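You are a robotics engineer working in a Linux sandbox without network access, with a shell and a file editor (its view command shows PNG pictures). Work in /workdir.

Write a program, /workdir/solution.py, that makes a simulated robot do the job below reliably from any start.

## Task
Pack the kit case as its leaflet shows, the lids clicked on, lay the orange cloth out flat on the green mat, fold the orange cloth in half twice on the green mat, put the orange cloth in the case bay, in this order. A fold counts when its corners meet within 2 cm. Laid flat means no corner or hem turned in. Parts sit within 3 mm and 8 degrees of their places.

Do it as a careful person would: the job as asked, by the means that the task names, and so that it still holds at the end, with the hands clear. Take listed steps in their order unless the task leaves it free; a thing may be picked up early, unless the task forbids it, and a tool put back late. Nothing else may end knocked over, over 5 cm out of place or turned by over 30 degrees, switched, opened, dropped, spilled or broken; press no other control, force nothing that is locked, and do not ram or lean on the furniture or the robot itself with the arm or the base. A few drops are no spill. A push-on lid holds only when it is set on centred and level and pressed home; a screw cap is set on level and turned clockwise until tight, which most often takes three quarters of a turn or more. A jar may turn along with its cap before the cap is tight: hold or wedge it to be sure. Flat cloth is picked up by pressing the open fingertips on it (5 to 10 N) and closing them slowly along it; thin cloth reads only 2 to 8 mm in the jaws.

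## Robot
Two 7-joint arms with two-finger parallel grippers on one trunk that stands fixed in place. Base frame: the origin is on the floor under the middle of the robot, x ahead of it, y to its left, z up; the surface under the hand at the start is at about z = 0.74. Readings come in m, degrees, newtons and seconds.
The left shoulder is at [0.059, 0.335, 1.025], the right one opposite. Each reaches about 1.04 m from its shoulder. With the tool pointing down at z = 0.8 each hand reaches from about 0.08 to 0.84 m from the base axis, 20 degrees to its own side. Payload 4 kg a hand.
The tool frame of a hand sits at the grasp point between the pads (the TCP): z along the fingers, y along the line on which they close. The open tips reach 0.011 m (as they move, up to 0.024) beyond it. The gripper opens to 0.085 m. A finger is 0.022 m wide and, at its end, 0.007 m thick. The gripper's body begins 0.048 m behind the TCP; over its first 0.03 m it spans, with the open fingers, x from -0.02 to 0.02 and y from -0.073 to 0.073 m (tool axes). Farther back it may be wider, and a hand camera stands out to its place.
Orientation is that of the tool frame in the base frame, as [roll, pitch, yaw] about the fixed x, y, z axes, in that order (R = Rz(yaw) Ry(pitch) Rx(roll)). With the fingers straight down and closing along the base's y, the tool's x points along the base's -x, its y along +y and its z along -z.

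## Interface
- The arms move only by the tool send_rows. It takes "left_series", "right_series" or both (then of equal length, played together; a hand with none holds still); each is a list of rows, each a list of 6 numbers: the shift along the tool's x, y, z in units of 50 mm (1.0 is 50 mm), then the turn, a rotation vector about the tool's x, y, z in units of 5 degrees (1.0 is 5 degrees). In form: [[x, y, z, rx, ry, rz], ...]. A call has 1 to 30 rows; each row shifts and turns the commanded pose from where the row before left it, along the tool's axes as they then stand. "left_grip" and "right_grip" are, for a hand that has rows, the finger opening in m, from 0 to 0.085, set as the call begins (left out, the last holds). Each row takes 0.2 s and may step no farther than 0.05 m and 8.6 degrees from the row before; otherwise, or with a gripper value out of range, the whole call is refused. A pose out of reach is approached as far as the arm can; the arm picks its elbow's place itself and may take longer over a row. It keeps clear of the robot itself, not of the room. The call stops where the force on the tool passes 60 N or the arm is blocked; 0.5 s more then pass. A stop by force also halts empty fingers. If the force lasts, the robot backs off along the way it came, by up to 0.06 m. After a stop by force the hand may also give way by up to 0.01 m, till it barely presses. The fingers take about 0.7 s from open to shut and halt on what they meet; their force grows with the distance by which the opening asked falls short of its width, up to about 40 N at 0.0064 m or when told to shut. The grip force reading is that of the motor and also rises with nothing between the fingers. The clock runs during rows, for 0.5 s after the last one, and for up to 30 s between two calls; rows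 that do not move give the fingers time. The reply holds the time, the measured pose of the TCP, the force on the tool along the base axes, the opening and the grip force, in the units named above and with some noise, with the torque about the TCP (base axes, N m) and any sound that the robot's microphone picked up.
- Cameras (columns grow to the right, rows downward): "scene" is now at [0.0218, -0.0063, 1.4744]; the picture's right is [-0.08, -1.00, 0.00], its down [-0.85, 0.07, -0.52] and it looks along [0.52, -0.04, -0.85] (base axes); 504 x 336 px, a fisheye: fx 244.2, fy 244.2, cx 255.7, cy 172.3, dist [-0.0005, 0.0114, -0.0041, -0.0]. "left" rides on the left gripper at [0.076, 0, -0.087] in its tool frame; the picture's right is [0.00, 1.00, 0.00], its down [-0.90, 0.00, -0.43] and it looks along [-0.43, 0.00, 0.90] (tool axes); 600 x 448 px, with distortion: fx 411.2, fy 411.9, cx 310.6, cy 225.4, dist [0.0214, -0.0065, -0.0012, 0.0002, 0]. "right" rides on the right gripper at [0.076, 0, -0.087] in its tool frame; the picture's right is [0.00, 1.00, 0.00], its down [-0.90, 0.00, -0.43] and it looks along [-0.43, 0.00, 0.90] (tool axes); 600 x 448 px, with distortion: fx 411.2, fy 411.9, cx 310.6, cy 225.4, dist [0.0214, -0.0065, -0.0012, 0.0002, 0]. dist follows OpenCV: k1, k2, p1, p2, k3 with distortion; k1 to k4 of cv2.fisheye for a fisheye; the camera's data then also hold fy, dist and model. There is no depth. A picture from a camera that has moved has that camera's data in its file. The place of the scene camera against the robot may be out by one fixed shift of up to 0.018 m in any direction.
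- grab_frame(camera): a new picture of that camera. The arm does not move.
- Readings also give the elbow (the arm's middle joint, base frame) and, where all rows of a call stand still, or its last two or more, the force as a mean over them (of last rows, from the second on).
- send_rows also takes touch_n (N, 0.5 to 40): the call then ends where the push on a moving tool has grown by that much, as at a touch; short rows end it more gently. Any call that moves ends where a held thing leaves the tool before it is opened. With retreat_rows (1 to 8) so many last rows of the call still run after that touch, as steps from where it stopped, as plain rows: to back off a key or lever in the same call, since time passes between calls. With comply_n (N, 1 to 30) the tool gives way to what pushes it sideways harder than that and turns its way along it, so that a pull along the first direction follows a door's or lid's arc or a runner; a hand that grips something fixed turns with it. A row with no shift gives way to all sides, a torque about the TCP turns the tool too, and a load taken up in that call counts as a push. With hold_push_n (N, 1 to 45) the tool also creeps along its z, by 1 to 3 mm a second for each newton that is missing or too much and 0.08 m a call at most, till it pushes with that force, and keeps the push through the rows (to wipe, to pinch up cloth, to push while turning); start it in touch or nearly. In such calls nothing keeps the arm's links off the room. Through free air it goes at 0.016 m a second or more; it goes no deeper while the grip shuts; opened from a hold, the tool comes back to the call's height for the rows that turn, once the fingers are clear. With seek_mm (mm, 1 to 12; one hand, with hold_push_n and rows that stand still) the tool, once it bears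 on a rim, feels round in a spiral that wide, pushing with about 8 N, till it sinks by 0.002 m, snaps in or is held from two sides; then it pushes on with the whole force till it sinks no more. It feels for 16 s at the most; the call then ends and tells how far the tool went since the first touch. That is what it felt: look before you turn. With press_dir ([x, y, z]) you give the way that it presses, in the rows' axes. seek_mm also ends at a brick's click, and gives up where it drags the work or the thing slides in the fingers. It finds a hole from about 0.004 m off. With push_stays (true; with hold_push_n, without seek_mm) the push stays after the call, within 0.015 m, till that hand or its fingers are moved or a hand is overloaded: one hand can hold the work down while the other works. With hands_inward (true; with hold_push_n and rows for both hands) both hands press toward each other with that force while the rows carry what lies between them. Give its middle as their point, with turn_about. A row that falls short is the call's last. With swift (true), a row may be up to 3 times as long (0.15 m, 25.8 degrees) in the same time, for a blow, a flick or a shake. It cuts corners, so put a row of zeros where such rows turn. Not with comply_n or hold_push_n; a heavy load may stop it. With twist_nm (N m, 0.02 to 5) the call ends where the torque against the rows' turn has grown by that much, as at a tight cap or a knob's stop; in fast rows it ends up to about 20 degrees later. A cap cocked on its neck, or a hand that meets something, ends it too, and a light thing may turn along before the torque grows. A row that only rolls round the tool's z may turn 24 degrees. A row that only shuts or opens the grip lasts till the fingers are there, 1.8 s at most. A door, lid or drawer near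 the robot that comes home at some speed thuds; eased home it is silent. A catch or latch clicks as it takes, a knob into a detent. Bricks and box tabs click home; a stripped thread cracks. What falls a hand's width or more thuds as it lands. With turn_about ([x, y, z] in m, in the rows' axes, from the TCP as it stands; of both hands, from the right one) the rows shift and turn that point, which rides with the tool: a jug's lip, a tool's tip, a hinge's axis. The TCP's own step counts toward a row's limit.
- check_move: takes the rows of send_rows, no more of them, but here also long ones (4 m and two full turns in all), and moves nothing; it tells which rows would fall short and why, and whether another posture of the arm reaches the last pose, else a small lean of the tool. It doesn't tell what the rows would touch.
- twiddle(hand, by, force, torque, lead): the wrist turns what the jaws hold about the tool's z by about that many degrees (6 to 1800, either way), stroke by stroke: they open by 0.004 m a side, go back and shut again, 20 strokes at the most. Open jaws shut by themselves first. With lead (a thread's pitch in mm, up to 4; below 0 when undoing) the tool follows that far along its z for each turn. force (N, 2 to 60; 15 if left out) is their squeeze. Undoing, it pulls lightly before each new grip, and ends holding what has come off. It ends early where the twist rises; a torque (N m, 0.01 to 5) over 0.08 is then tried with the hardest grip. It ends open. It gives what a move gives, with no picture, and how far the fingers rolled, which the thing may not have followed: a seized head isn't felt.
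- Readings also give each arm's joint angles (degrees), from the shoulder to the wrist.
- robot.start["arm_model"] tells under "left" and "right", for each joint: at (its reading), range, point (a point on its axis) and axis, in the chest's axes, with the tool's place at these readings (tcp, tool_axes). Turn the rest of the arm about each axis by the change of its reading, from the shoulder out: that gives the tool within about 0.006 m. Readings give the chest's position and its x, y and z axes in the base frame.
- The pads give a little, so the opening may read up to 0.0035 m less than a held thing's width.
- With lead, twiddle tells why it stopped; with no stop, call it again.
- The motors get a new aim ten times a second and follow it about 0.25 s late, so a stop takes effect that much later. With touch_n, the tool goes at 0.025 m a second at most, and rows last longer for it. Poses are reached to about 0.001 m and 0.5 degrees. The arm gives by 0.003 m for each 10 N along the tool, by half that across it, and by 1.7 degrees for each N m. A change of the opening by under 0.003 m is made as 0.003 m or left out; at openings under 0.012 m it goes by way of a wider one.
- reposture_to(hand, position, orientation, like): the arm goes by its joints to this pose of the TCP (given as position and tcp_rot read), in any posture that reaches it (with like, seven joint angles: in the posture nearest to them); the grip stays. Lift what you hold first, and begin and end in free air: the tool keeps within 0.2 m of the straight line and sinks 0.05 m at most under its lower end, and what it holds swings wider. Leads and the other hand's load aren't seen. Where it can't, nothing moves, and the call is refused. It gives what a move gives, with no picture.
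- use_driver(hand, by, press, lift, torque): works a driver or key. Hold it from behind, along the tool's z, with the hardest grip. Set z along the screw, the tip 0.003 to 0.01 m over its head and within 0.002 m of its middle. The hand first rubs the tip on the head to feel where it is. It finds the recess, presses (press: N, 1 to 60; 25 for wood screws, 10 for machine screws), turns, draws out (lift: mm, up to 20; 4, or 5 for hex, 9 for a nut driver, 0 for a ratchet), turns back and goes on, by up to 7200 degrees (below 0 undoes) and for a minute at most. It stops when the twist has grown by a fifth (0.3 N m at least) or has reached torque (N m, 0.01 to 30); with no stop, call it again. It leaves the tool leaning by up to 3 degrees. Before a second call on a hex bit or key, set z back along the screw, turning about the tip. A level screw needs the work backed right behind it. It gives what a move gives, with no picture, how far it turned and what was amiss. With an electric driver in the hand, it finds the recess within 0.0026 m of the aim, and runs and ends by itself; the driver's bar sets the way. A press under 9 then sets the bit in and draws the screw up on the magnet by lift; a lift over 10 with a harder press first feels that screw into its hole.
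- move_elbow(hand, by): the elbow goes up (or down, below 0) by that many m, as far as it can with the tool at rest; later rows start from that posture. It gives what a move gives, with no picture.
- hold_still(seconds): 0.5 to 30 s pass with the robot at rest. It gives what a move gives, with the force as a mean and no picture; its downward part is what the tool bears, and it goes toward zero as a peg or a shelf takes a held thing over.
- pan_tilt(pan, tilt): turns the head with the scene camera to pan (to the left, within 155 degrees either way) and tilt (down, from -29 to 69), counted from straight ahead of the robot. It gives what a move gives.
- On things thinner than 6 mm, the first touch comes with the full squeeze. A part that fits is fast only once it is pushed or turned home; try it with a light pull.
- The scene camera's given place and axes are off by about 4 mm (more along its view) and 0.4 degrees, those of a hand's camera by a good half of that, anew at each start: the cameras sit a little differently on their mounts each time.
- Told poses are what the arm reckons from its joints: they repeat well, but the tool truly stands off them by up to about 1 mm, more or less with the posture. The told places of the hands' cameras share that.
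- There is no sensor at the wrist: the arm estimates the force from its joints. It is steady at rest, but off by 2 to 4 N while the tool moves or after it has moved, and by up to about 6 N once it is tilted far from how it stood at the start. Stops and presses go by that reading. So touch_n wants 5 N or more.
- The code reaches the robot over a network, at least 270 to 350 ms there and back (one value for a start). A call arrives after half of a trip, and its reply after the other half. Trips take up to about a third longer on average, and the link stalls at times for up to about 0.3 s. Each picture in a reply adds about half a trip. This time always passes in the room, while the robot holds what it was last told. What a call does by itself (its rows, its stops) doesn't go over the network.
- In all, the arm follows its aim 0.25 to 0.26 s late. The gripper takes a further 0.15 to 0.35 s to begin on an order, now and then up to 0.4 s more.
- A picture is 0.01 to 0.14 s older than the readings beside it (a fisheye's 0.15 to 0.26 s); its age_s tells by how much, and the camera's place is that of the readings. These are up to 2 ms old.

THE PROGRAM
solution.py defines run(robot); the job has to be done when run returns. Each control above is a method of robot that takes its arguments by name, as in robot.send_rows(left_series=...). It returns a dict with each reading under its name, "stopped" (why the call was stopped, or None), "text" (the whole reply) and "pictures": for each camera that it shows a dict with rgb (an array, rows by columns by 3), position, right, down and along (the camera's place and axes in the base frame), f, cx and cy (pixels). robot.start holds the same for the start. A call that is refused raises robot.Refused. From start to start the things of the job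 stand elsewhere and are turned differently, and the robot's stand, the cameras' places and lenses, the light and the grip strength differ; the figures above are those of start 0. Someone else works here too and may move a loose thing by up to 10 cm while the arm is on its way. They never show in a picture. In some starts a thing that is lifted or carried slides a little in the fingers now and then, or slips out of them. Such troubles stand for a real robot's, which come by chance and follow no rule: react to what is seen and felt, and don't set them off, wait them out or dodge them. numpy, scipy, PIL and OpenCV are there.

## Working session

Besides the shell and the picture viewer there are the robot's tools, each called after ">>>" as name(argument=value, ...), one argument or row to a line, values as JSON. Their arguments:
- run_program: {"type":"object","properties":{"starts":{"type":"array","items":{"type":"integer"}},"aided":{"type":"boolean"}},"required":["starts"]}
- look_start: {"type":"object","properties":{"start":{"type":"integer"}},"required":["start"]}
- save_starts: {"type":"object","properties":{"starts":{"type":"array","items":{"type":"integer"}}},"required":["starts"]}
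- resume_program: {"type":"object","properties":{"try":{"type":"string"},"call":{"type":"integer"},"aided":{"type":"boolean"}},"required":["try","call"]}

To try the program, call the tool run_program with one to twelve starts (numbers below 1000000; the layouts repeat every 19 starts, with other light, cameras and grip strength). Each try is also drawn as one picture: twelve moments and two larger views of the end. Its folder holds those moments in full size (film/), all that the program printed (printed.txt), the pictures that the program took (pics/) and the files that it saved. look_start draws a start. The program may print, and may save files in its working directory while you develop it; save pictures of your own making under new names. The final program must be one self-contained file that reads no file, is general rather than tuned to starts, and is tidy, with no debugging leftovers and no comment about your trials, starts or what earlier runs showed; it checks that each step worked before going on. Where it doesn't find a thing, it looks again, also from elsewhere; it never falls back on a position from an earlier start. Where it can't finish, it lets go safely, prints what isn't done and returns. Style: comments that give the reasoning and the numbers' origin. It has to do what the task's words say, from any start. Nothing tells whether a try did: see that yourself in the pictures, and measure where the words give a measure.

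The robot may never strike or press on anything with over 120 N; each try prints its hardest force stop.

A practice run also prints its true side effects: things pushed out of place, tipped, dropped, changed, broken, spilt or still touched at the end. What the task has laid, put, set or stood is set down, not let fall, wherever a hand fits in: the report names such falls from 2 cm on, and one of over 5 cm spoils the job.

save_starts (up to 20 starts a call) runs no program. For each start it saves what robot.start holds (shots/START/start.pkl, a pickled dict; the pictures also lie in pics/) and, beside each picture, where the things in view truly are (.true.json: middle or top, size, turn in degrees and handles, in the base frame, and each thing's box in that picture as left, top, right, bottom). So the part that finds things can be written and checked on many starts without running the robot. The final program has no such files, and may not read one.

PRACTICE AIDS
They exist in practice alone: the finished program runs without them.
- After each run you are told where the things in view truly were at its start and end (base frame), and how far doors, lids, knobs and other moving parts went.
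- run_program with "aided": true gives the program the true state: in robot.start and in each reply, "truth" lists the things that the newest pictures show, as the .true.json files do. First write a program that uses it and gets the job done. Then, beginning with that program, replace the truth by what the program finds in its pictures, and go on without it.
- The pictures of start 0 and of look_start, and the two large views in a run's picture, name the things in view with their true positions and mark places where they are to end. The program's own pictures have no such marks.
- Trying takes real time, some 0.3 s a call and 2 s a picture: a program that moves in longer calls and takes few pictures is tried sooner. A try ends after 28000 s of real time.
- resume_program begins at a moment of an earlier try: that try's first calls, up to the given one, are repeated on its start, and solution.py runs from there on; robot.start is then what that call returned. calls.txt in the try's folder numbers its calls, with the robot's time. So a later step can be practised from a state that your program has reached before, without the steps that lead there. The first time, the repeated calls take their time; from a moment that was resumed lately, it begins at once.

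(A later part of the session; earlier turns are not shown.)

```bash
cd /workdir; cat src/00_head.py src/35_outline.py src/28_eyes.py src/90_main.py
```

```text
"""Pack the kit case, then lay the cloth flat, fold it twice and stow it in the case's bay.

Lengths are in metres, angles in degrees, all in the base frame.  The sizes of the things are
those of this kit and this cloth; where they are is always taken from the pictures.
"""
import contextlib
import functools
import itertools
from collections import namedtuple

import cv2
import numpy as np
from scipy.ndimage import gaussian_filter1d, maximum_filter1d
from scipy.optimize import least_squares
from scipy.spatial.transform import Rotation

TABLE = 0.74                                # height of the bench and of the thin mat on it
HANDS = ('left', 'right')
SIDE = {'left': 1, 'right': -1}


class Trouble(Exception):
    """A step did not go as meant; whoever catches this looks again and repeats it."""


def vec(*values):
    return np.array(values, float)


def norm(v):
    return np.linalg.norm(v, axis=-1)


def unit(v):
    return v / max(norm(v), 1e-9)


def heading(angle):
    return vec(np.cos(np.radians(angle)), np.sin(np.radians(angle)))


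def bearing(v):
    return np.degrees(np.arctan2(v[1], v[0]))


def wrap(angle, period=360):
    return (angle + period / 2) % period - period / 2


def turned(points, angle):
    c, s = heading(angle)
    return np.asarray(points) @ np.array([[c, s], [-s, c]])


def at_height(points, z):
    points = np.asarray(points, float)
    return np.concatenate([points, np.broadcast_to(z, points.shape[:-1])[..., None]], -1)


def circle(radius, count=36):
    return radius * heading(np.arange(count) * 360 / count).T


# ---------------------------------------------------------------------------------- the cloth's outline

CLOTH = vec(0.354, 0.254)

# inward: the bearing of the corner's bisector.  index: its place along the outline.
Corner = namedtuple('Corner', 'xy inward score index')
Flaw = namedtuple('Flaw', 'xy inward missing')
# yaw: that of the long side.  flaw: how far the outline and the rectangle are apart at the worst.
Sheet = namedtuple('Sheet', 'xy yaw size flaw')


class Outline:
    """The cloth from above, as a closed line with a point every millimetre."""

    def __init__(self, views, masks, plan, z=TABLE):
        # Each spot is taken from the camera most nearly above it: folds stand up from the bench.
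        seen = np.array([plan.of(view, view.clear, z) > 0.99 for view in views])
        nearest = np.argmin([norm(plan.xy - view.origin[:2]) for view in views] + 9.0 * ~seen, 0)
        share = np.choose(nearest, [plan.of(view, mask, z) for view, mask in zip(views, masks)])
        self.shade = np.choose(nearest, [plan.of(view, np.log(view.value + 0.02), z) for view in views])
        mask = cv2.morphologyEx((share > 0.5).astype(np.uint8), cv2.MORPH_CLOSE, plan.disc(0.002))
        contours = cv2.findContours(mask, cv2.RETR_EXTERNAL, cv2.CHAIN_APPROX_NONE)[0]
        contour = max(contours, key=cv2.contourArea, default=None)
        self.area = 0 if contour is None else cv2.contourArea(contour) * plan.step ** 2
        if self.area < 0.025 ** 2:
            raise Trouble('the cloth is not in view')
        self.plan, self.mask = plan, cv2.drawContours(0 * mask, [contour], 0, 1, -1)
        self.middle = plan.xy[self.mask > 0].mean(0)
        line = gaussian_filter1d(plan.place(contour[:, 0]), 0.001 / plan.step, axis=0, mode='wrap')
        run = np.cumsum(norm(line - np.roll(line, 1, 0)))
        self.points = np.stack([np.interp(np.arange(0, run[-1], 0.001), run, values, period=run[-1])
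                                for values in line.T], 1)
        well_seen = cv2.erode(seen.any(0).astype(np.uint8), plan.disc(0.003), borderValue=0)
        self.cut_off = self.at(well_seen, self.points) < 0.5

    def at(self, image, points):
        return View.sample(image, self.plan.cell(points).reshape(1, -1, 2)).reshape(points.shape[:-1])

    def stretch(self, first, last):
        count = len(self.points)
        return self.points[(first + np.arange((last - first) % count + 1)) % count]

    def corners(self):
        """Points where two straight hems meet, best first.

        A fold also makes a point in the outline, but mostly a blunt one with curved sides, shaded
        where it stands up.  The cloth's own corners are square, sharp and evenly lit.
        """
        before, after = (np.roll(self.points, shift, 0) - self.points for shift in (14, -14))
        pointed = (before * after).sum(1) / (norm(before) * norm(after) + 1e-9)
        pointed[self.at(self.mask, self.points + (before + after) / 4) < 0.5] = -1
        peaks = (pointed == maximum_filter1d(pointed, 21, mode='wrap')) & (pointed > -0.75)
        found = []
        for index in np.flatnonzero(peaks & ~maximum_filter1d(self.cut_off, 21, mode='wrap')):
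            tip, middles, ways, wobble = self.points[index], [], [], 0
            for hem in (self.stretch(index - 22, index - 4), self.stretch(index + 4, index + 22)):
                _, spread, axes = np.linalg.svd(hem - hem.mean(0))
                middles.append(hem.mean(0))
                ways.append(axes[0] * np.sign(axes[0] @ (hem.mean(0) - tip)))
                wobble += spread[1] / np.sqrt(len(hem)) / 2
            angle, inward = abs(wrap(bearing(ways[0]) - bearing(ways[1]))), bearing(ways[0] + ways[1])
            runs = np.linalg.lstsq(np.stack([ways[0], -ways[1]], 1), middles[1] - middles[0], rcond=None)[0]
            meeting = middles[0] + runs[0] * ways[0]
            blunt = norm(self.stretch(index - 6, index + 6) - meeting).min()
            fan = heading(inward + np.linspace(-0.33, 0.33, 7) * angle).T
            uneven = self.at(self.shade, tip + np.linspace(0.006, 0.028, 8)[:, None, None] * fan).std()
            misses = vec((angle - 88) / 22, wobble / 0.0005, max(blunt - 0.0015, 0) / 0.002, uneven / 0.06)
            found.append(Corner(meeting if blunt < 0.004 else tip, inward, 4 / (4 + misses @ misses), index))
        return sorted(found, key=lambda corner: -corner.score)

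    def between(self, a, b):
        """The shorter way along the outline between two corners: x along its chord, y inward."""
        line = min(self.stretch(a.index, b.index), self.stretch(b.index, a.index), key=len)
        return turned(line - line[0], -bearing(line[-1] - line[0]))

    def chord(self, xy, way):
        """Where the line through xy keeps 25 mm inside the outline: the middle and half length."""
        steps = np.arange(-0.2, 0.2, 0.002)
        inner = cv2.erode(self.mask, self.plan.disc(0.025))
        inside = steps[self.at(inner, xy + steps[:, None] * heading(way)) > 0.5]
        if not len(inside):
            raise Trouble('the cloth has no room for the fingers')
        return (inside[0] + inside[-1]) / 2, (inside[-1] - inside[0]) / 2

    def flaws(self, sheet):
        """How much may be turned in at each of the sheet's sides, and at each of its corners."""
        sides, corners = [], []
        for quarter in range(4):
            inward, size = sheet.yaw + 90 * quarter, np.roll(sheet.size, quarter)
            line = sheet.xy + turned(np.linspace(*rectangle(size)[[0, 3]], 51), inward)
            gaps = norm(line[:, None] - self.points).min(1)
            sides.append(Flaw(line[25], wrap(inward), max(gaps[6:-6].max(), CLOTH[quarter % 2] - size[0])))
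            corners.append(Flaw(line[0], wrap(inward + 45), gaps[0]))
        return sides, corners

    def halving_line(self, sheet, along):
        """A point and the bearing of the line midway between the two ends that lie along that way.

        The cloth keeps a slight shear, so that line is not always square to its sides.
        """
        x, y = turned(self.points - sheet.xy, -along).T
        ends = abs(y) < 0.8 * abs(y).max()
        slope, offset = np.mean([np.polyfit(y[end], x[end], 1) for end in (ends & (x > 0), ends & (x < 0))], 0)
        return sheet.xy + offset * heading(along), along + 90 - np.degrees(np.arctan(slope))

    def sheet(self):
        """The rectangle that most of the outline follows."""
        def outside(values):
            return (abs(turned(self.points - values[:2], -values[2])) - values[3:] / 2).max(1)

        middle, size, yaw = cv2.minAreaRect(self.points.astype(np.float32))
        values = least_squares(outside, [*middle, yaw, *size], loss='soft_l1', f_scale=0.001,
                               x_scale=[1, 1, 400, 1, 1]).x
        xy, yaw, size = values[:2], values[2], values[3:]
        gaps = norm(xy + turned(rectangle(size), yaw)[:, None] - self.points).min(1)
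        flaw = max(abs(outside(values)).max(), gaps.max())
        if size[1] > size[0]:
            yaw, size = yaw + 90, size[::-1]
        return Sheet(xy, wrap(yaw, 180), size, flaw)


# ---------------------------------------------------------------------------------- looking

class Eyes:
    """Takes the pictures, with each hand's camera corrected once it has been calibrated."""

    def __init__(self, arms):
        self.arms = arms
        self.fix = {camera: np.zeros(6) for camera in (*HANDS, 'scene')}
        self.mounts = {hand: [] for hand in HANDS}

    def reading_offset(self, hand):
        """The pose readings stand up to 1 mm off the frame in which the camera's place is told.

        That offset is fixed in the room while the mount turns with the hand, so pictures at
        several yaws tell them apart.
        """
        model = [np.hstack([np.eye(3), axes]) for _, axes in self.mounts[hand]] + [0.5 * np.eye(3, 6)]
        told = [place for place, _ in self.mounts[hand]] + [np.zeros(3)]
        return np.linalg.lstsq(np.concatenate(model), np.concatenate(told), rcond=None)[0][:3]

    def look(self, camera):
        picture = dict(self.arms.call('grab_frame', camera=camera)['pictures'][camera])
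        if camera not in HANDS:
            return View(picture)
        tcp, axes = self.arms.frame(camera)
        self.mounts[camera].append((picture['position'] - tcp, axes))
        picture['position'] = picture['position'] - self.reading_offset(camera)
        view = View(picture, self.fix[camera])
        view.hide_fingers(tcp, axes, self.arms.width(camera))
        return view

    def look_from(self, hand, p, grip=None):
        self.arms.go(hand, reachable(hand, p), grip, settle=1)
        return self.look(hand)

    @staticmethod
    def above(hand, xy):
        """The camera 45 cm over xy; the hand leans by the camera's own 25 degrees to look straight down."""
        return reachable(hand, pose(xy - vec(0.022, 0), 1.06, 180 * SIDE[hand], (25, 0)))

    def overhead(self, hand, xy, grip=None):
        self.arms.rise([hand], 0.88)
        return self.look_from(hand, self.above(hand, xy), grip)

    def find_work(self):
        """The mat and the case, roughly, from the head's camera.  Both hands must be at rest."""
        bench = Plan((0.1, -0.9), (1.1, 0.9), 0.005)
        for pan, tilt in ((0, 55), (30, 50), (-30, 50)):
            self.arms.call('pan_tilt', pan=pan, tilt=tilt)
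            view = self.look('scene')
            mat, _, mat_score = find_rectangle([view], 'green', MAT, TABLE, bench)
            case, yaw, case_score = find_rectangle([view], 'wood', CASE, TABLE + 0.015, bench,
                                                   range(-40, 41, 5))
            if min(mat_score, case_score) > 0.4:
                return mat, Case(case, yaw), view
        raise Trouble('the mat and the case are nowhere to be seen')

    def calibrate(self, hand, mat):
        """One view of the mat from high up and three low ones with the hand turned.

        Gives the mat's middle as the first of them shows it.
        """
        side = SIDE[hand]
        views = [self.overhead(hand, mat, WIDE)]
        for z, yaw in ((0.93, 180), (0.87, 90), (0.87, 260)):
            views.append(self.look_from(hand, pose(mat + vec(-0.14, 0.08 * side), z, yaw * side)))
        try:
            self.fix[hand] = calibrate(views)
        except Trouble as trouble:
            print(f'The {hand} camera stays as told: {trouble}.')
        views[0].correct(self.fix[hand])
        self.arms.park([hand])
        return find_rectangle(views[:1], 'green', MAT, TABLE, Plan(mat - 0.36, mat + 0.36, 0.0025))[0]


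# ---------------------------------------------------------------------------------- the job

def run(robot):
    arms = Arms(robot)
    eyes = Eyes(arms)
    to_do = ['pack the kit', 'lay the cloth flat, fold it twice and put it in the bay',
             'make sure that the parts still sit right']
    try:
        for hand in HANDS:
            arms.unwind(hand)
        mat, case, view = eyes.find_work()
        for hand in HANDS:
            mat = eyes.calibrate(hand, mat)
        kit = Kit(arms, eyes, case, view)
        kit.pack()
        to_do.pop(0)
        say('NOTE', 'PACKED')
        Cloth(arms, eyes, mat, kit).finish()
        to_do.pop(0)
        kit.recheck()
        to_do.pop(0)
    except Trouble as trouble:
        say('END', trouble)
        print(f'Stopped because {trouble}.  Not done: {"; ".join(to_do)}.')
    with contextlib.suppress(Trouble):
        arms.park(HANDS)
    if not to_do:
        print('The kit is packed and the folded cloth lies in the bay.')
```

```bash
cd /workdir; cat > dev/c2.py <<'E'
# crops around the orange cloth
import sys,cv2,numpy as np
ims=[]
for f in sys.argv[3:]:
    im=cv2.imread('/workdir/runs/'+f+'.png')[::-1,::-1]
    h=cv2.cvtColor(im,cv2.COLOR_BGR2HSV); m=((h[...,0]<22)&(h[...,1]>150)&(h[...,2]>60)).astype(np.uint8)
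    m=cv2.morphologyEx(m,cv2.MORPH_OPEN,np.ones((7,7))); n,l,st,c=cv2.connectedComponentsWithStats(m); i=1+st[1:,4].argmax(); x,y=c[i].astype(int)
    r=int(sys.argv[2]); p=cv2.copyMakeBorder(im,r,r,r,r,0)[y:y+2*r,x:x+2*r]
    p=np.clip(p*(235/np.percentile(p,99)),0,255).astype(np.uint8); p=cv2.resize(p,(480,480),interpolation=cv2.INTER_CUBIC); cv2.putText(p,f.split('/')[0],(3,14),0,.5,(0,255,255),1); ims.append(p)
k=int(sys.argv[1]); ims+=[0*ims[0]]*(-len(ims)%k)
cv2.imwrite('/workdir/v/a.png',np.vstack([np.hstack(ims[i:i+k]) for i in range(0,len(ims),k)]))
E
p(){ grep -h "^$2 pic" runs/059_start$1/log.txt | awk -v r=059_start$1 '{sub(/\.$/,"",$4); print r"/pics/"$4}'; }
python dev/c2.py 3 115 $(p 97 361) $(p 98 392) $(p 96 466) $(p 97 396) $(p 98 427) $(p 100 369)
```

```text
(no output)
```

View /workdir/v/a.png

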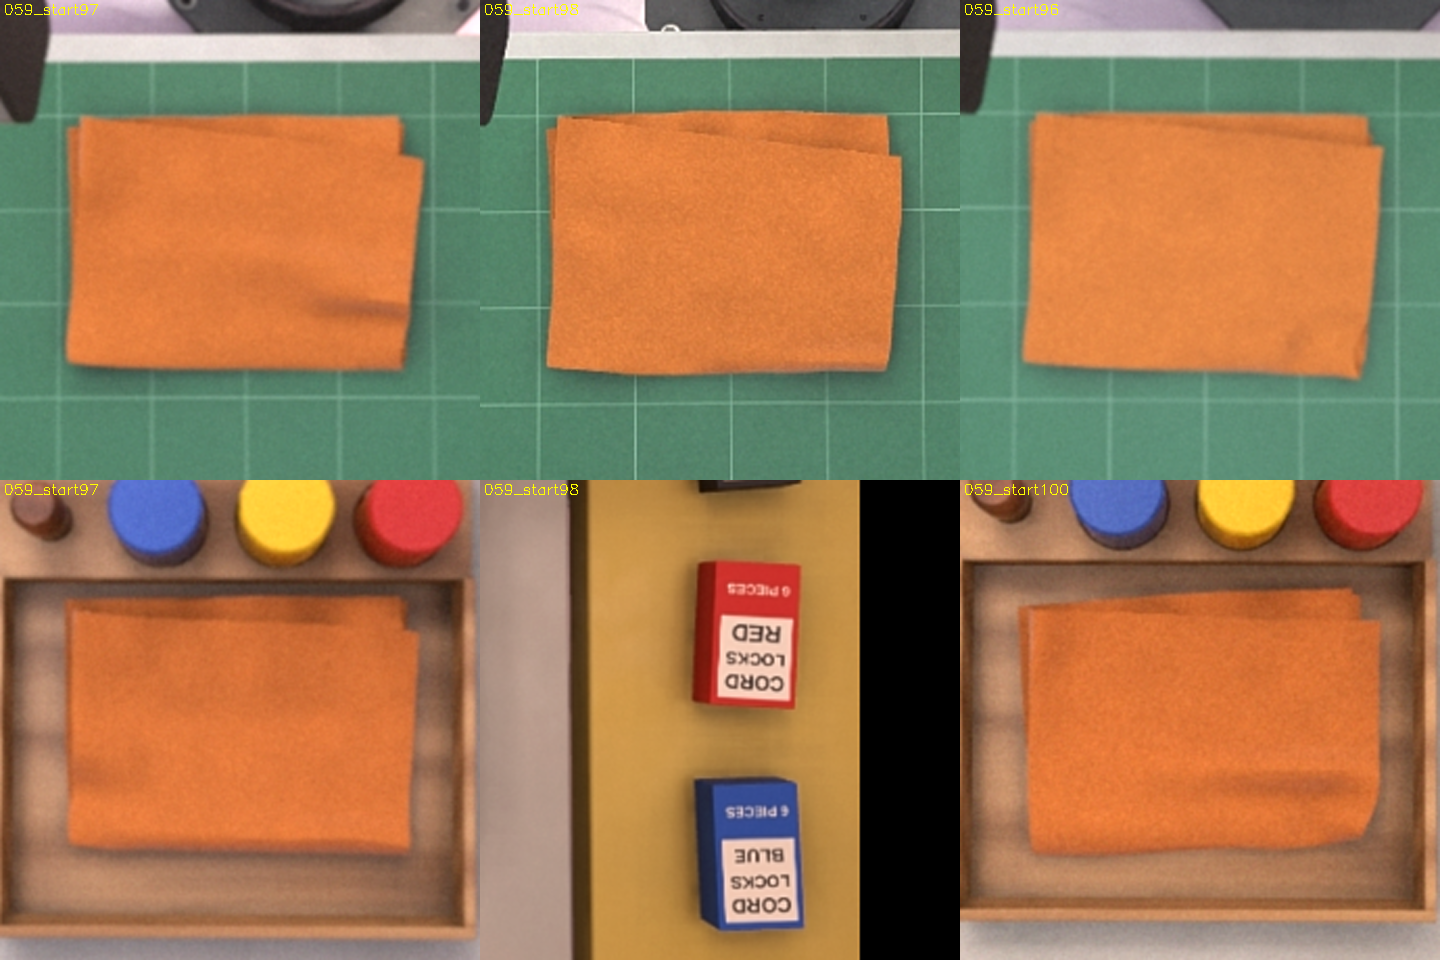

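```bash
cd /workdir; awk '$1>=343 && $1<=370 || /GRIP|SHEET/ && f {f=1; print}' runs/059_start101/log.txt | grep -v "^[A-Z].*NOTE" | tail -52 | cut -c1-150; echo; grep -n "" runs/059_start106/log.txt | tail -50 | cut -c1-230 | head -34
```

```text
343 pic right 392_right [[0.378, -0.179, 0.742], [0.632, -0.176, 0.742], [0.635, -0.177, 0.741], [0.379, -0.178, 0.741]] 0.53 0.748
SHEET 0.509 [ 0.5045 -0.2641] 0.7 [0.2572 0.1778] 0.0022
344 l 0.5048 -0.1594 0.8911 270 -0 -6 F 0.2 2.0 0.7 w 0.0464 0.1 q 50 51 14 50 -16 75 -128 t 729.7 1717  
344 r 0.5037 -0.3676 0.8892 -270 0 6 F -1.0 -0.9 2.8 w 0.0461 0.0 q 18 30 41 98 -29 62 -55 t 729.7 1717  
345 l 0.5051 -0.1957 0.8003 270 -0 -6 F 0.1 0.7 0.3 w 0.0464 0.0 q 52 60 13 48 -17 68 -129 t 731.3 1718  
345 r 0.5035 -0.3326 0.7998 -270 0 6 F -0.9 -1.2 3.2 w 0.0461 0.0 q 18 38 35 105 -37 49 -52 t 731.3 1718  
346 l 0.5052 -0.1952 0.7597 270 -0 -6 F -0.7 0.3 0.1 w 0.0464 0.0 q 52 63 13 50 -18 63 -129 t 732.5 1719  
346 r 0.5052 -0.3325 0.7604 -270 -0 6 F -1.0 0.2 2.6 w 0.0461 0.0 q 17 43 34 106 -41 45 -49 t 732.5 1719  
347 l 0.5052 -0.1953 0.7416 270 -0 -6 F -0.6 0.6 1.2 w 0.0464 0.4 q 52 64 13 51 -18 61 -128 t 734.6 1723 {'touch_n': 5} ["stopped in row 6 (left hand)
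348 r 0.5042 -0.3325 0.7401 -270 -0 6 F -1.5 -0.7 5.2 w 0.0464 0.3 q 16 45 32 107 -43 42 -47 t 736.8 1728 {'touch_n': 5} ["stopped in row 7 (right han
349 l 0.5075 -0.1991 0.7407 270 0 -6 F -2.4 3.1 16.6 w 0.0472 3.5 q 52 65 13 50 -18 62 -128 t 738.9 1735 {'hold_push_n': 22} 
349 r 0.5069 -0.3320 0.7388 -270 0 6 F -0.8 -1.6 18.2 w 0.0488 3.8 q 16 45 32 106 -44 42 -47 t 738.9 1735 {'hold_push_n': 22} 
350 l 0.5083 -0.2030 0.7438 270 1 -7 F -1.6 2.5 21.6 w 0.0104 4.4 q 52 64 13 50 -18 61 -129 t 742.1 1747 {'hold_push_n': 22} 
350 r 0.5055 -0.3323 0.7426 -270 -0 6 F -4.4 -0.2 22.6 w 0.0104 3.5 q 16 44 32 106 -43 42 -47 t 742.1 1747 {'hold_push_n': 22} 
351 l 0.5057 -0.1984 0.7443 270 -0 -6 F 0.4 -0.3 1.9 w 0.0032 3.4 q 52 64 13 51 -18 61 -128 t 744.4 1756  
351 r 0.5044 -0.3316 0.7510 -270 0 6 F 0.3 0.7 2.3 w 0.0032 4.8 q 17 43 32 107 -42 43 -48 t 744.4 1756  
352 l 0.5057 -0.1984 0.7442 270 -0 -6 F 0.4 -0.4 1.9 w 0.0032 3.7 q 52 64 13 51 -18 61 -128 t 745.7 1762  
352 r 0.5045 -0.3316 0.7510 -270 0 6 F 0.3 0.7 2.3 w 0.0032 5.4 q 17 43 33 107 -42 43 -48 t 745.7 1762  
353 l 0.5057 -0.1984 0.7442 270 -0 -6 F 0.4 -0.4 1.9 w 0.0032 4.0 q 52 64 13 51 -18 61 -128 t 747.0 1768  
353 r 0.5045 -0.3316 0.7510 -270 0 6 F 0.3 0.6 2.3 w 0.0032 5.0 q 17 43 33 107 -42 43 -48 t 747.0 1768  
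354 l 0.5057 -0.1984 0.7442 270 -0 -6 F 0.4 -0.4 1.9 w 0.0032 3.3 q 52 64 13 51 -18 61 -128 t 748.2 1773  
354 r 0.5045 -0.3316 0.7510 -270 0 6 F 0.3 0.7 2.2 w 0.0032 5.0 q 17 43 33 107 -42 43 -48 t 748.2 1773  
355 l 0.5057 -0.1984 0.7442 270 -0 -6 F 0.3 -0.5 1.8 w 0.0032 4.0 q 52 64 13 51 -18 61 -128 t 749.4 1777  
355 r 0.5045 -0.3316 0.7510 -270 0 6 F 0.3 0.6 2.3 w 0.0032 4.5 q 17 43 33 107 -42 43 -48 t 749.4 1777  
GRIP [0.0032, 0.0032]
356 l 0.5040 -0.1986 0.7568 270 -0 -6 F -0.7 1.4 -0.4 w 0.0029 3.2 q 52 63 13 50 -18 63 -129 t 751.5 1786  
356 r 0.5049 -0.3311 0.7660 -270 0 6 F -1.3 -1.5 1.9 w 0.0032 5.2 q 17 42 34 106 -41 45 -49 t 751.5 1786  
357 l 0.5052 -0.1958 0.8972 270 0 -6 F -0.2 0.2 -0.8 w 0.0029 2.6 q 52 56 14 39 -16 80 -132 t 754.1 1797  
357 r 0.5042 -0.3331 0.8964 -270 -0 6 F -0.6 -0.4 2.7 w 0.0032 5.2 q 22 30 41 98 -28 63 -60 t 754.1 1797  
358 l 0.2498 -0.1263 0.8822 270 -35 -6 F 0.9 0.0 -0.1 w 0.0029 3.5 q 49 45 2 75 -31 81 -126 t 757.7 1811  
358 r 0.2508 -0.2635 0.8808 -270 -34 6 F -1.7 -1.0 1.1 w 0.0032 4.9 q 34 30 40 116 -20 77 -70 t 757.7 1811  
359 l 0.3252 -0.1264 0.7777 270 -35 -6 F 0.3 1.4 1.9 w 0.0029 2.9 q 44 60 3 64 -30 80 -119 t 760.1 1822  
359 r 0.3245 -0.2639 0.7775 -270 -35 6 F -2.5 -1.3 2.8 w 0.0032 4.7 q 26 49 34 105 -28 72 -64 t 760.1 1822  
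360 l 0.4321 -0.1259 0.7652 270 -35 -6 F -0.8 0.2 0.4 w 0.0029 2.8 q 38 74 5 33 -29 97 -122 t 762.0 1831  
360 r 0.4312 -0.2637 0.7653 -270 -35 6 F -0.9 -1.5 1.9 w 0.0032 4.8 q 21 59 33 81 -29 85 -69 t 762.0 1831  
361 l 0.4463 -0.1271 0.7551 270 -33 -6 F 0.3 1.1 0.3 w 0.0029 3.8 q 37 76 5 29 -29 98 -123 t 763.5 1836  
361 r 0.4475 -0.2629 0.7551 -270 -35 6 F -1.6 -1.6 2.5 w 0.0032 4.6 q 20 61 33 77 -30 87 -70 t 763.5 1836  
362 l 0.4463 -0.1270 0.7549 270 -33 -6 F 0.3 1.1 0.4 w 0.0248 0.0 q 37 76 5 29 -29 98 -123 t 765.2 1842  
362 r 0.4475 -0.2631 0.7550 -270 -35 6 F -1.4 -1.5 2.3 w 0.0252 0.1 q 20 61 33 77 -30 86 -70 t 765.2 1842  
363 l 0.4867 -0.1274 0.7590 270 -25 -6 F -0.9 0.0 -0.2 w 0.0248 0.0 q 38 74 8 30 -26 93 -122 t 767.3 1848  
363 r 0.4875 -0.2629 0.7594 -270 -35 6 F -0.5 1.2 2.4 w 0.0252 0.0 q 17 64 32 66 -30 93 -73 t 767.3 1848  
364 l 0.4872 -0.1276 0.8206 270 -24 -7 F 0.7 -0.3 -0.8 w 0.0248 0.1 q 38 68 7 31 -26 96 -123 t 768.7 1850  
364 r 0.4876 -0.2632 0.8198 -270 -35 6 F -2.6 -0.1 1.5 w 0.0252 0.0 q 18 59 33 66 -28 98 -74 t 768.7 1850  
365 l 0.3997 0.4000 1.0013 180 0 0 F 0.2 -1.3 -0.3 w 0.0851 0.1 q -6 6 5 103 0 69 12 t 773.5 1855  
365 r 0.5135 -0.2652 1.0606 -180 25 0 F 0.3 0.3 1.1 w 0.0851 0.0 q 33 1 23 103 4 50 -12 t 773.5 1855  
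366 pic right 416_right [[0.339, -0.107, 0.742], [0.338, -0.111, 0.741], [0.267, -0.228, 0.737], [0.266, -0.222, 0.744]] 0.33 0.767
367 r 0.3921 -0.1451 1.0589 -180 25 0 F -0.7 0.2 2.7 w 0.0851 0.0 q 46 -5 2 110 20 57 -52 t 776.4 1859  
368 pic right 418_right
SHEET 0.314 [ 0.3824 -0.1982] -88.8 [0.1833 0.1678] 0.0415

506:323 l 0.6560 -0.0475 0.7420 270 0 -6 F -0.9 -1.9 1.6 w 0.0463 0.5 q 31 68 3 42 -9 67 -116 t 657.6 1696 {'touch_n': 5} ["stopped in row 6 (left hand): the force on the tool changed by as much as was asked; the commanded pose no
507:324 r 0.6549 -0.1837 0.7407 -270 -0 6 F -0.2 0.8 0.4 w 0.0463 0.2 q 20 57 19 69 -27 56 -83 t 659.7 1704 {'touch_n': 5} ["stopped in row 7 (right hand): the force on the tool changed by as much as was asked; the commanded pose 
508:325 l 0.6585 -0.0495 0.7406 271 1 -6 F -2.4 1.2 16.7 w 0.0476 4.3 q 31 68 3 41 -9 67 -116 t 661.1 1709 {'hold_push_n': 22} 
509:325 r 0.6568 -0.1827 0.7399 -270 0 6 F -2.9 -1.6 19.5 w 0.048 4.8 q 20 57 20 69 -27 56 -83 t 661.1 1709 {'hold_push_n': 22} 
510:326 l 0.6607 -0.0528 0.7438 270 1 -7 F -0.8 -1.0 22.7 w 0.0097 3.6 q 31 68 4 41 -9 65 -116 t 664.1 1726 {'hold_push_n': 22} 
511:326 r 0.6616 -0.1820 0.7428 -270 1 6 F 1.0 -0.1 21.6 w 0.0088 2.5 q 20 57 20 69 -27 55 -83 t 664.1 1726 {'hold_push_n': 22} 
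512:327 l 0.6573 -0.0503 0.7442 270 1 -6 F -0.3 -0.7 2.6 w 0.0028 12.6 q 31 68 4 41 -9 66 -116 t 666.4 1740  
513:327 r 0.6559 -0.1818 0.7431 -270 0 6 F 0.9 0.1 -0.3 w 0.0043 23.3 q 20 57 20 69 -27 56 -83 t 666.4 1740  
514:328 l 0.6573 -0.0504 0.7442 270 1 -6 F -0.2 -0.7 2.9 w 0.0028 12.4 q 31 68 4 41 -9 66 -116 t 667.6 1745  
515:328 r 0.6561 -0.1817 0.7432 -270 0 6 F 0.9 0.1 -0.7 w 0.0043 23.7 q 20 57 20 69 -27 56 -83 t 667.6 1745  
516:GRIP [0.0028, 0.0043]
517:329 l 0.6577 -0.0507 0.7438 270 1 -6 F -1.6 -0.2 8.4 w 0.0028 12.8 q 31 68 4 41 -9 66 -116 t 669.0 1753 {'hold_push_n': 9} 
518:329 r 0.6573 -0.1816 0.7429 -270 0 6 F -1.5 -0.1 9.2 w 0.0043 23.5 q 20 57 20 69 -27 56 -83 t 669.0 1753 {'hold_push_n': 9} 
519:330 l 0.6582 -0.0502 0.7397 271 1 -6 F -0.7 0.1 8.9 w 0.0508 0.1 q 31 68 4 41 -9 66 -116 t 671.2 1761 {'hold_push_n': 9} 
520:330 r 0.6573 -0.1815 0.7394 -270 -0 6 F 0.0 -2.4 7.5 w 0.0508 0.9 q 20 57 19 69 -27 56 -83 t 671.2 1761 {'hold_push_n': 9} 
521:TROUBLE the pinch did not take the cloth rightly
522:331 l 0.6582 -0.0502 0.7397 271 1 -6 F -0.5 0.0 8.7 w 0.0508 1.3 q 31 68 4 41 -9 66 -116 t 672.4 1765  
523:331 r 0.6573 -0.1815 0.7394 -270 -0 6 F 0.2 -2.5 7.5 w 0.0508 0.2 q 20 57 19 69 -27 56 -83 t 672.4 1765  
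524:332 l 0.6677 -0.0492 0.8073 271 0 -6 F 1.8 -2.0 -1.6 w 0.05 0.1 q 30 66 4 32 -9 77 -117 t 674.0 1769  
525:332 r 0.6657 -0.1820 0.8089 -270 -0 6 F -2.0 0.6 -2.3 w 0.05 0.0 q 20 53 21 64 -25 65 -86 t 674.0 1769  
526:333 l 0.6672 -0.0502 0.8208 271 0 -6 F -0.8 -3.1 -1.1 w 0.05 0.0 q 30 66 4 31 -9 79 -117 t 675.0 1770  
527:333 r 0.6654 -0.1817 0.8195 -270 -0 6 F -0.5 -1.1 -1.7 w 0.05 0.0 q 20 52 21 63 -25 66 -86 t 675.0 1770  
528:334 l 0.3995 0.4001 0.9997 180 -0 -0 F 1.3 -0.6 0.0 w 0.0853 0.0 q -17 7 -6 102 0 70 10 t 679.2 1773  
529:334 r 0.6630 -0.1146 1.0605 -180 25 -0 F 1.6 0.1 -0.5 w 0.0853 0.1 q 30 27 10 68 5 60 -24 t 679.2 1773  
530:335 pic right 382_right [[0.538, -0.026, 0.744], [0.778, -0.028, 0.747], [0.786, -0.026, 0.741], [0.538, -0.025, 0.742]] 0.5 0.754
531:SHEET 0.499 [ 0.6603 -0.1141] -0.2 [0.2551 0.1761] 0.0043
532:336 l 0.6621 -0.0110 0.8906 269 0 -6 F -2.1 -0.4 0.0 w 0.0461 0.0 q 27 59 3 34 -7 83 -114 t 683.9 1780  
533:336 r 0.6587 -0.2179 0.8894 -271 0 6 F -0.5 0.3 0.5 w 0.0461 0.0 q 17 47 22 62 -23 74 -86 t 683.9 1780  
534:337 l 0.6615 -0.0459 0.8003 269 0 -6 F -1.3 -1.4 0.2 w 0.0461 0.1 q 30 65 3 36 -8 75 -116 t 685.4 1782  
535:337 r 0.6596 -0.1825 0.7997 -271 0 6 F 0.7 1.0 0.0 w 0.0461 0.0 q 20 53 20 66 -25 63 -86 t 685.4 1782  
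536:338 l 0.6608 -0.0452 0.7592 269 -0 -6 F 1.2 -0.5 -0.9 w 0.0461 0.0 q 30 67 3 39 -8 70 -115 t 686.6 1783  
537:338 r 0.6602 -0.1831 0.7605 -271 0 6 F 0.5 0.5 0.6 w 0.0461 0.0 q 19 56 19 68 -26 58 -85 t 686.6 1783  
538:339 l 0.6621 -0.0461 0.7417 269 0 -6 F -1.1 -1.8 1.3 w 0.0461 0.1 q 29 69 0 39 -6 68 -116 t 688.7 1787 {'touch_n': 5} ["stopped in row 6 (left hand): the force on the tool changed by as much as was asked; the commanded pose no
539:340 r 0.6595 -0.1826 0.7407 -271 0 6 F -0.5 0.6 2.0 w 0.0463 0.3 q 19 57 19 69 -26 56 -84 t 690.9 1794 {'touch_n': 5} ["stopped in row 7 (right hand): the force on the tool changed by as much as was asked; the commanded pose n
```

```bash
cd /workdir; p(){ grep -h "^$2 pic" runs/059_start$1/log.txt | awk -v r=059_start$1 '{sub(/\.$/,"",$4); print r"/pics/"$4}'; }; grep -h " pic " runs/059_start101/log.txt | tail -3 | cut -c1-200;  python dev/c2.py 3 150 $(p 101 343) $(grep -h " pic " runs/059_start101/log.txt | tail -1 | awk '{print "059_start101/pics/"$4}') $(p 106 347) $(p 103 332) $(p 103 354) $(p 111 379)
```

```text
343 pic right 392_right [[0.378, -0.179, 0.742], [0.632, -0.176, 0.742], [0.635, -0.177, 0.741], [0.379, -0.178, 0.741]] 0.53 0.748
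366 pic right 416_right [[0.339, -0.107, 0.742], [0.338, -0.111, 0.741], [0.267, -0.228, 0.737], [0.266, -0.222, 0.744]] 0.33 0.767
368 pic right 418_right
```

View /workdir/v/a.png

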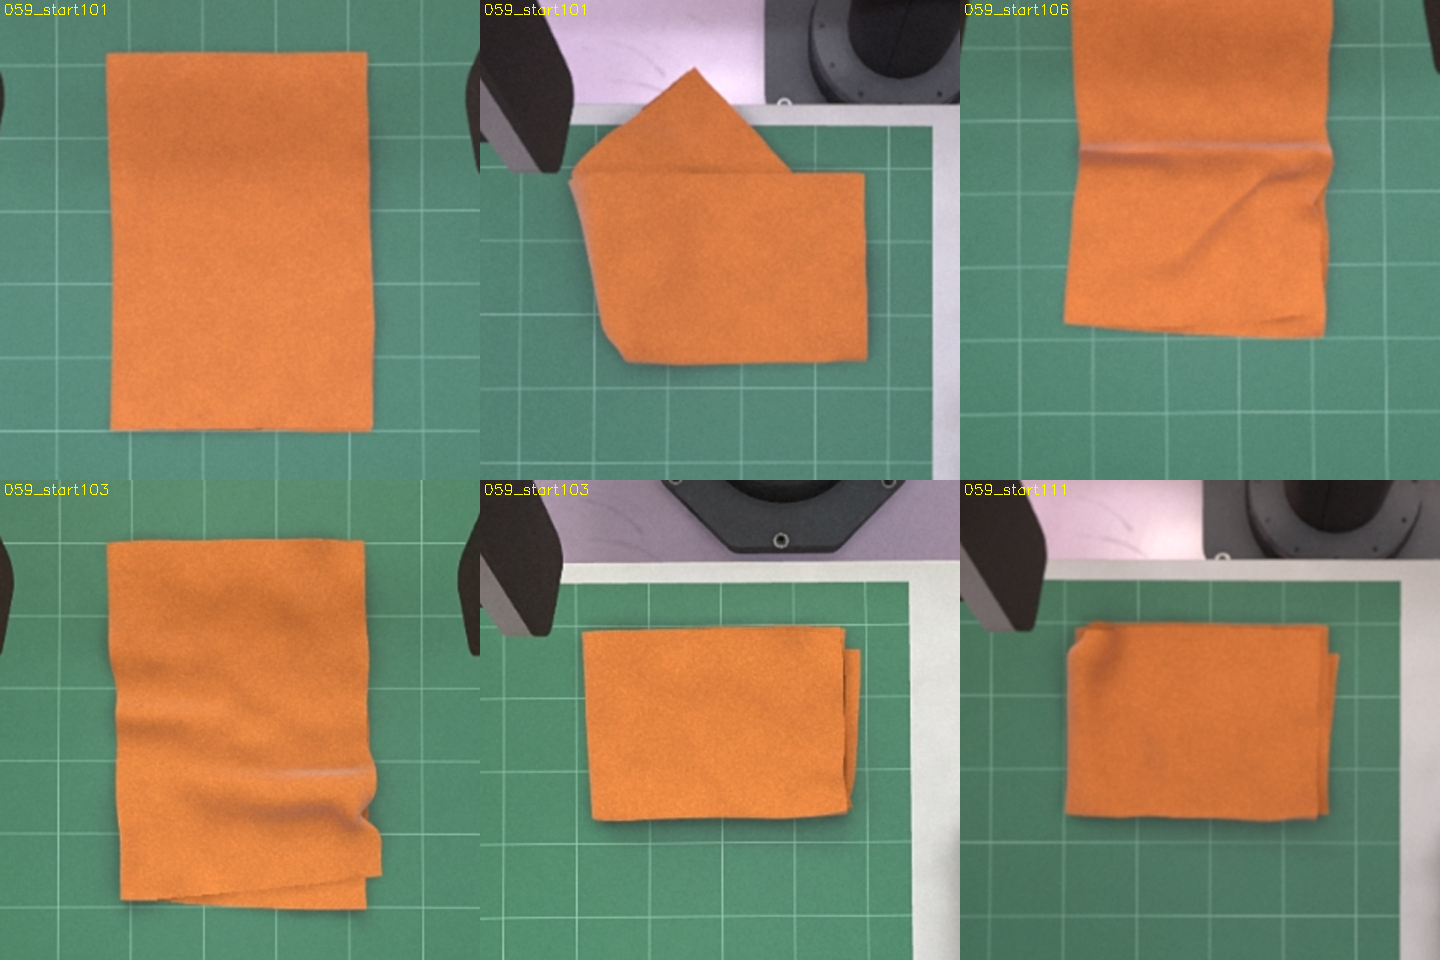

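```bash
cd /workdir; for a in "100 340 357" "97 368 383" "98 399 414" "109 383 398"; do set -- $a; echo "== $1"; awk -v a=$2 -v b=$3 '$1>=a && $1<=b && ($2=="l"||$2=="r") {print $1,$2,$3,$4,$5,$7,$8,"F",$10,$11,$12,"w",$14,$15}' runs/059_start$1/log.txt | awk '{if($2=="l"){printf "%s   ",$0}else print $0}'; done
```

```text
== 100
340 l 0.6087 0.0272 0.7604 -2 -6 F -1.6 0.4 -0.7 w 0.0304 0.0   340 r 0.6081 -0.1110 0.7599 -2 6 F 1.8 1.9 -1.8 w 0.0304 0.1
341 l 0.6095 0.0256 0.7441 -2 -6 F -0.4 1.8 1.8 w 0.0304 0.7   342 r 0.6083 -0.1104 0.7433 -2 6 F 1.7 0.8 2.7 w 0.0307 0.1
343 l 0.6097 0.0260 0.7433 -2 -6 F -1.6 2.6 9.3 w 0.0307 1.2   343 r 0.6090 -0.1101 0.7425 -2 6 F 0.1 1.2 8.4 w 0.0314 1.6
344 l 0.6070 0.0259 0.7439 -2 -6 F -3.5 2.3 10.9 w 0.025 2.4   344 r 0.6061 -0.1101 0.7429 -2 6 F 1.2 1.3 8.2 w 0.025 1.1
345 l 0.6063 0.0252 0.7450 -2 -7 F -0.3 0.4 10.1 w 0.0166 5.6   345 r 0.6035 -0.1100 0.7432 -2 6 F 0.8 1.6 8.5 w 0.0179 1.0
347 l 0.6039 0.0254 0.7454 -2 -6 F 0.2 2.7 10.0 w 0.0134 5.5   347 r 0.6016 -0.1098 0.7434 -2 6 F 2.1 2.2 8.9 w 0.0125 0.1
349 l 0.6000 0.0250 0.7440 -2 -7 F -0.3 1.1 8.5 w 0.0157 0.1   349 r 0.5984 -0.1093 0.7437 -1 6 F 2.1 1.1 8.6 w 0.0061 7.8
351 l 0.5977 0.0249 0.7445 -2 -6 F -0.5 -0.8 8.9 w 0.0077 5.5   351 r 0.5963 -0.1093 0.7436 -1 6 F 3.8 0.7 9.3 w 0.0061 7.4
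352 l 0.5943 0.0263 0.7475 -2 -6 F -1.7 1.2 1.9 w 0.0032 23.5   352 r 0.5931 -0.1097 0.7477 -2 6 F 2.9 0.5 -0.7 w 0.0045 23.7
353 l 0.5942 0.0263 0.7475 -2 -6 F -1.7 1.3 2.0 w 0.0032 24.1   353 r 0.5930 -0.1097 0.7477 -2 6 F 2.9 0.4 -0.6 w 0.0045 23.8
355 l 0.5938 0.0267 0.8996 -0 -6 F -0.5 2.3 -0.9 w 0.0029 23.5   355 r 0.5933 -0.1108 0.8997 0 6 F -0.1 2.4 0.8 w 0.0045 23.5
== 97
368 l 0.5075 0.0249 0.7438 -2 -6 F -1.7 -0.6 1.6 w 0.0352 0.4   369 r 0.5059 -0.1121 0.7423 -2 6 F -0.9 1.3 1.0 w 0.0352 0.1
370 l 0.5083 0.0239 0.7428 -2 -6 F -2.8 -0.4 8.5 w 0.0352 1.7   370 r 0.5063 -0.1116 0.7415 -2 6 F -0.9 -0.5 10.2 w 0.0355 1.8
371 l 0.5051 0.0232 0.7437 -2 -6 F -1.9 0.2 11.9 w 0.0263 1.4   371 r 0.5029 -0.1110 0.7423 -2 6 F -0.4 -0.1 9.7 w 0.0281 1.7
372 l 0.5024 0.0231 0.7440 -2 -6 F -2.2 -0.1 11.2 w 0.02 1.2   372 r 0.5001 -0.1108 0.7432 -2 6 F -0.4 0.3 12.0 w 0.0185 0.7
374 l 0.4998 0.0231 0.7446 -2 -6 F -0.2 0.0 11.4 w 0.0137 5.3   374 r 0.4983 -0.1108 0.7435 -2 6 F 2.0 -0.9 12.9 w 0.0129 6.7
376 l 0.4974 0.0226 0.7447 -1 -6 F 0.0 -1.4 10.2 w 0.0115 28.0   376 r 0.4952 -0.1100 0.7436 -2 6 F 3.0 -0.9 11.6 w 0.0067 13.0
378 l 0.4939 0.0221 0.7446 -1 -6 F 0.6 -2.3 11.4 w 0.0096 44.7   378 r 0.4916 -0.1101 0.7435 -2 6 F 3.5 1.0 12.2 w 0.0067 13.2
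379 l 0.4899 0.0235 0.7475 -2 -6 F -0.6 -3.8 -1.3 w 0.0089 45.1   379 r 0.4879 -0.1102 0.7464 -2 6 F 0.1 2.3 -1.5 w 0.0033 44.4
380 l 0.4899 0.0235 0.7475 -2 -6 F -0.6 -4.0 -1.3 w 0.0089 44.4   380 r 0.4880 -0.1103 0.7464 -2 6 F 0.1 2.3 -1.5 w 0.0033 45.0
382 l 0.4893 0.0245 0.9003 0 -6 F -0.3 -5.1 -2.1 w 0.0092 45.3   382 r 0.4869 -0.1110 0.9008 0 6 F 0.5 4.6 -1.4 w 0.0033 45.0
== 98
399 l 0.4533 0.0252 0.7432 -2 -6 F 0.9 0.7 1.1 w 0.0405 0.3   400 r 0.4519 -0.1117 0.7417 -2 6 F 0.4 0.9 2.4 w 0.0405 0.2
401 l 0.4530 0.0244 0.7421 -2 -6 F -0.6 2.8 10.6 w 0.0407 2.5   401 r 0.4520 -0.1115 0.7411 -2 6 F -0.4 -0.4 8.3 w 0.0407 1.7
402 l 0.4492 0.0231 0.7429 -2 -6 F -1.4 1.4 12.3 w 0.0332 2.5   402 r 0.4482 -0.1114 0.7422 -2 6 F -0.3 -0.2 11.8 w 0.0323 2.3
403 l 0.4456 0.0227 0.7440 -2 -6 F 0.0 1.9 11.6 w 0.024 1.6   403 r 0.4443 -0.1113 0.7429 -2 6 F -1.4 -2.2 12.8 w 0.0229 1.8
405 l 0.4444 0.0224 0.7448 -2 -6 F 1.8 1.0 12.9 w 0.0141 1.6   405 r 0.4419 -0.1105 0.7434 -2 6 F 0.3 -1.5 11.3 w 0.0156 2.2
407 l 0.4412 0.0226 0.7447 -2 -6 F 3.9 1.3 12.2 w 0.0097 11.2   407 r 0.4397 -0.1099 0.7435 -1 6 F 2.1 -0.2 13.5 w 0.0099 12.3
409 l 0.4368 0.0227 0.7447 -2 -6 F 2.7 0.1 12.6 w 0.004 34.7   409 r 0.4361 -0.1101 0.7437 -2 6 F 3.7 0.3 14.1 w 0.0068 22.5
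410 l 0.4324 0.0240 0.7477 -2 -6 F 0.0 -1.4 0.1 w 0.0035 34.7   410 r 0.4318 -0.1098 0.7495 -2 7 F -0.8 1.3 2.8 w 0.0033 34.7
411 l 0.4324 0.0240 0.7477 -2 -6 F -0.2 -1.7 0.1 w 0.0035 34.9   411 r 0.4318 -0.1098 0.7495 -2 7 F -0.7 1.5 2.9 w 0.0033 35.0
413 l 0.4324 0.0250 0.9009 -0 -6 F 0.6 -2.5 -0.5 w 0.0035 35.2   413 r 0.4327 -0.1109 0.8994 -0 6 F -1.0 4.5 0.7 w 0.0033 35.2
== 109
383 l 0.5529 0.0341 0.7429 -2 -6 F 0.8 1.6 1.4 w 0.0357 0.1   384 r 0.5607 -0.1027 0.7424 -2 6 F -0.5 0.4 2.8 w 0.0348 0.1
385 l 0.5534 0.0337 0.7422 -2 -6 F 0.4 3.0 9.0 w 0.036 2.0   385 r 0.5608 -0.1025 0.7419 -2 6 F -0.2 -0.3 7.8 w 0.0351 1.2
386 l 0.5498 0.0324 0.7431 -2 -6 F -1.0 2.0 10.9 w 0.0261 2.1   386 r 0.5580 -0.1032 0.7424 -2 6 F -0.8 -0.9 10.6 w 0.0284 0.4
387 l 0.5474 0.0319 0.7438 -1 -6 F 0.9 2.5 11.7 w 0.02 1.2   387 r 0.5549 -0.1032 0.7429 -2 6 F -0.5 -1.3 11.1 w 0.022 1.1
389 l 0.5456 0.0315 0.7439 -1 -6 F 2.0 0.9 12.0 w 0.0133 12.8   389 r 0.5515 -0.1029 0.7434 -2 6 F -1.1 -0.6 10.5 w 0.0116 4.0
391 l 0.5424 0.0311 0.7447 -1 -6 F 4.0 0.9 11.6 w 0.0107 19.2   391 r 0.5493 -0.1033 0.7435 -2 6 F 1.9 -0.2 9.9 w 0.0075 9.2
393 l 0.5404 0.0304 0.7467 -1 -7 F 4.4 0.9 14.3 w 0.0067 33.9   393 r 0.5461 -0.1039 0.7430 -2 6 F 1.6 0.6 9.5 w 0.0043 33.9
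394 l 0.5369 0.0296 0.7521 -1 -7 F 1.7 -0.3 7.7 w 0.0043 33.7   394 r 0.5431 -0.1042 0.7478 -2 6 F -0.7 0.1 0.7 w 0.0041 34.0
395 l 0.5368 0.0296 0.7522 -1 -7 F 1.7 -0.3 7.6 w 0.0043 33.7   395 r 0.5432 -0.1041 0.7478 -2 6 F -1.5 0.1 0.7 w 0.0041 33.4
397 l 0.5334 0.0336 0.8945 0 -5 F 1.3 -0.4 -0.2 w 0.0035 33.4   397 r 0.5429 -0.1038 0.9006 -1 6 F 0.6 1.1 -0.7 w 0.0041 34.1
```

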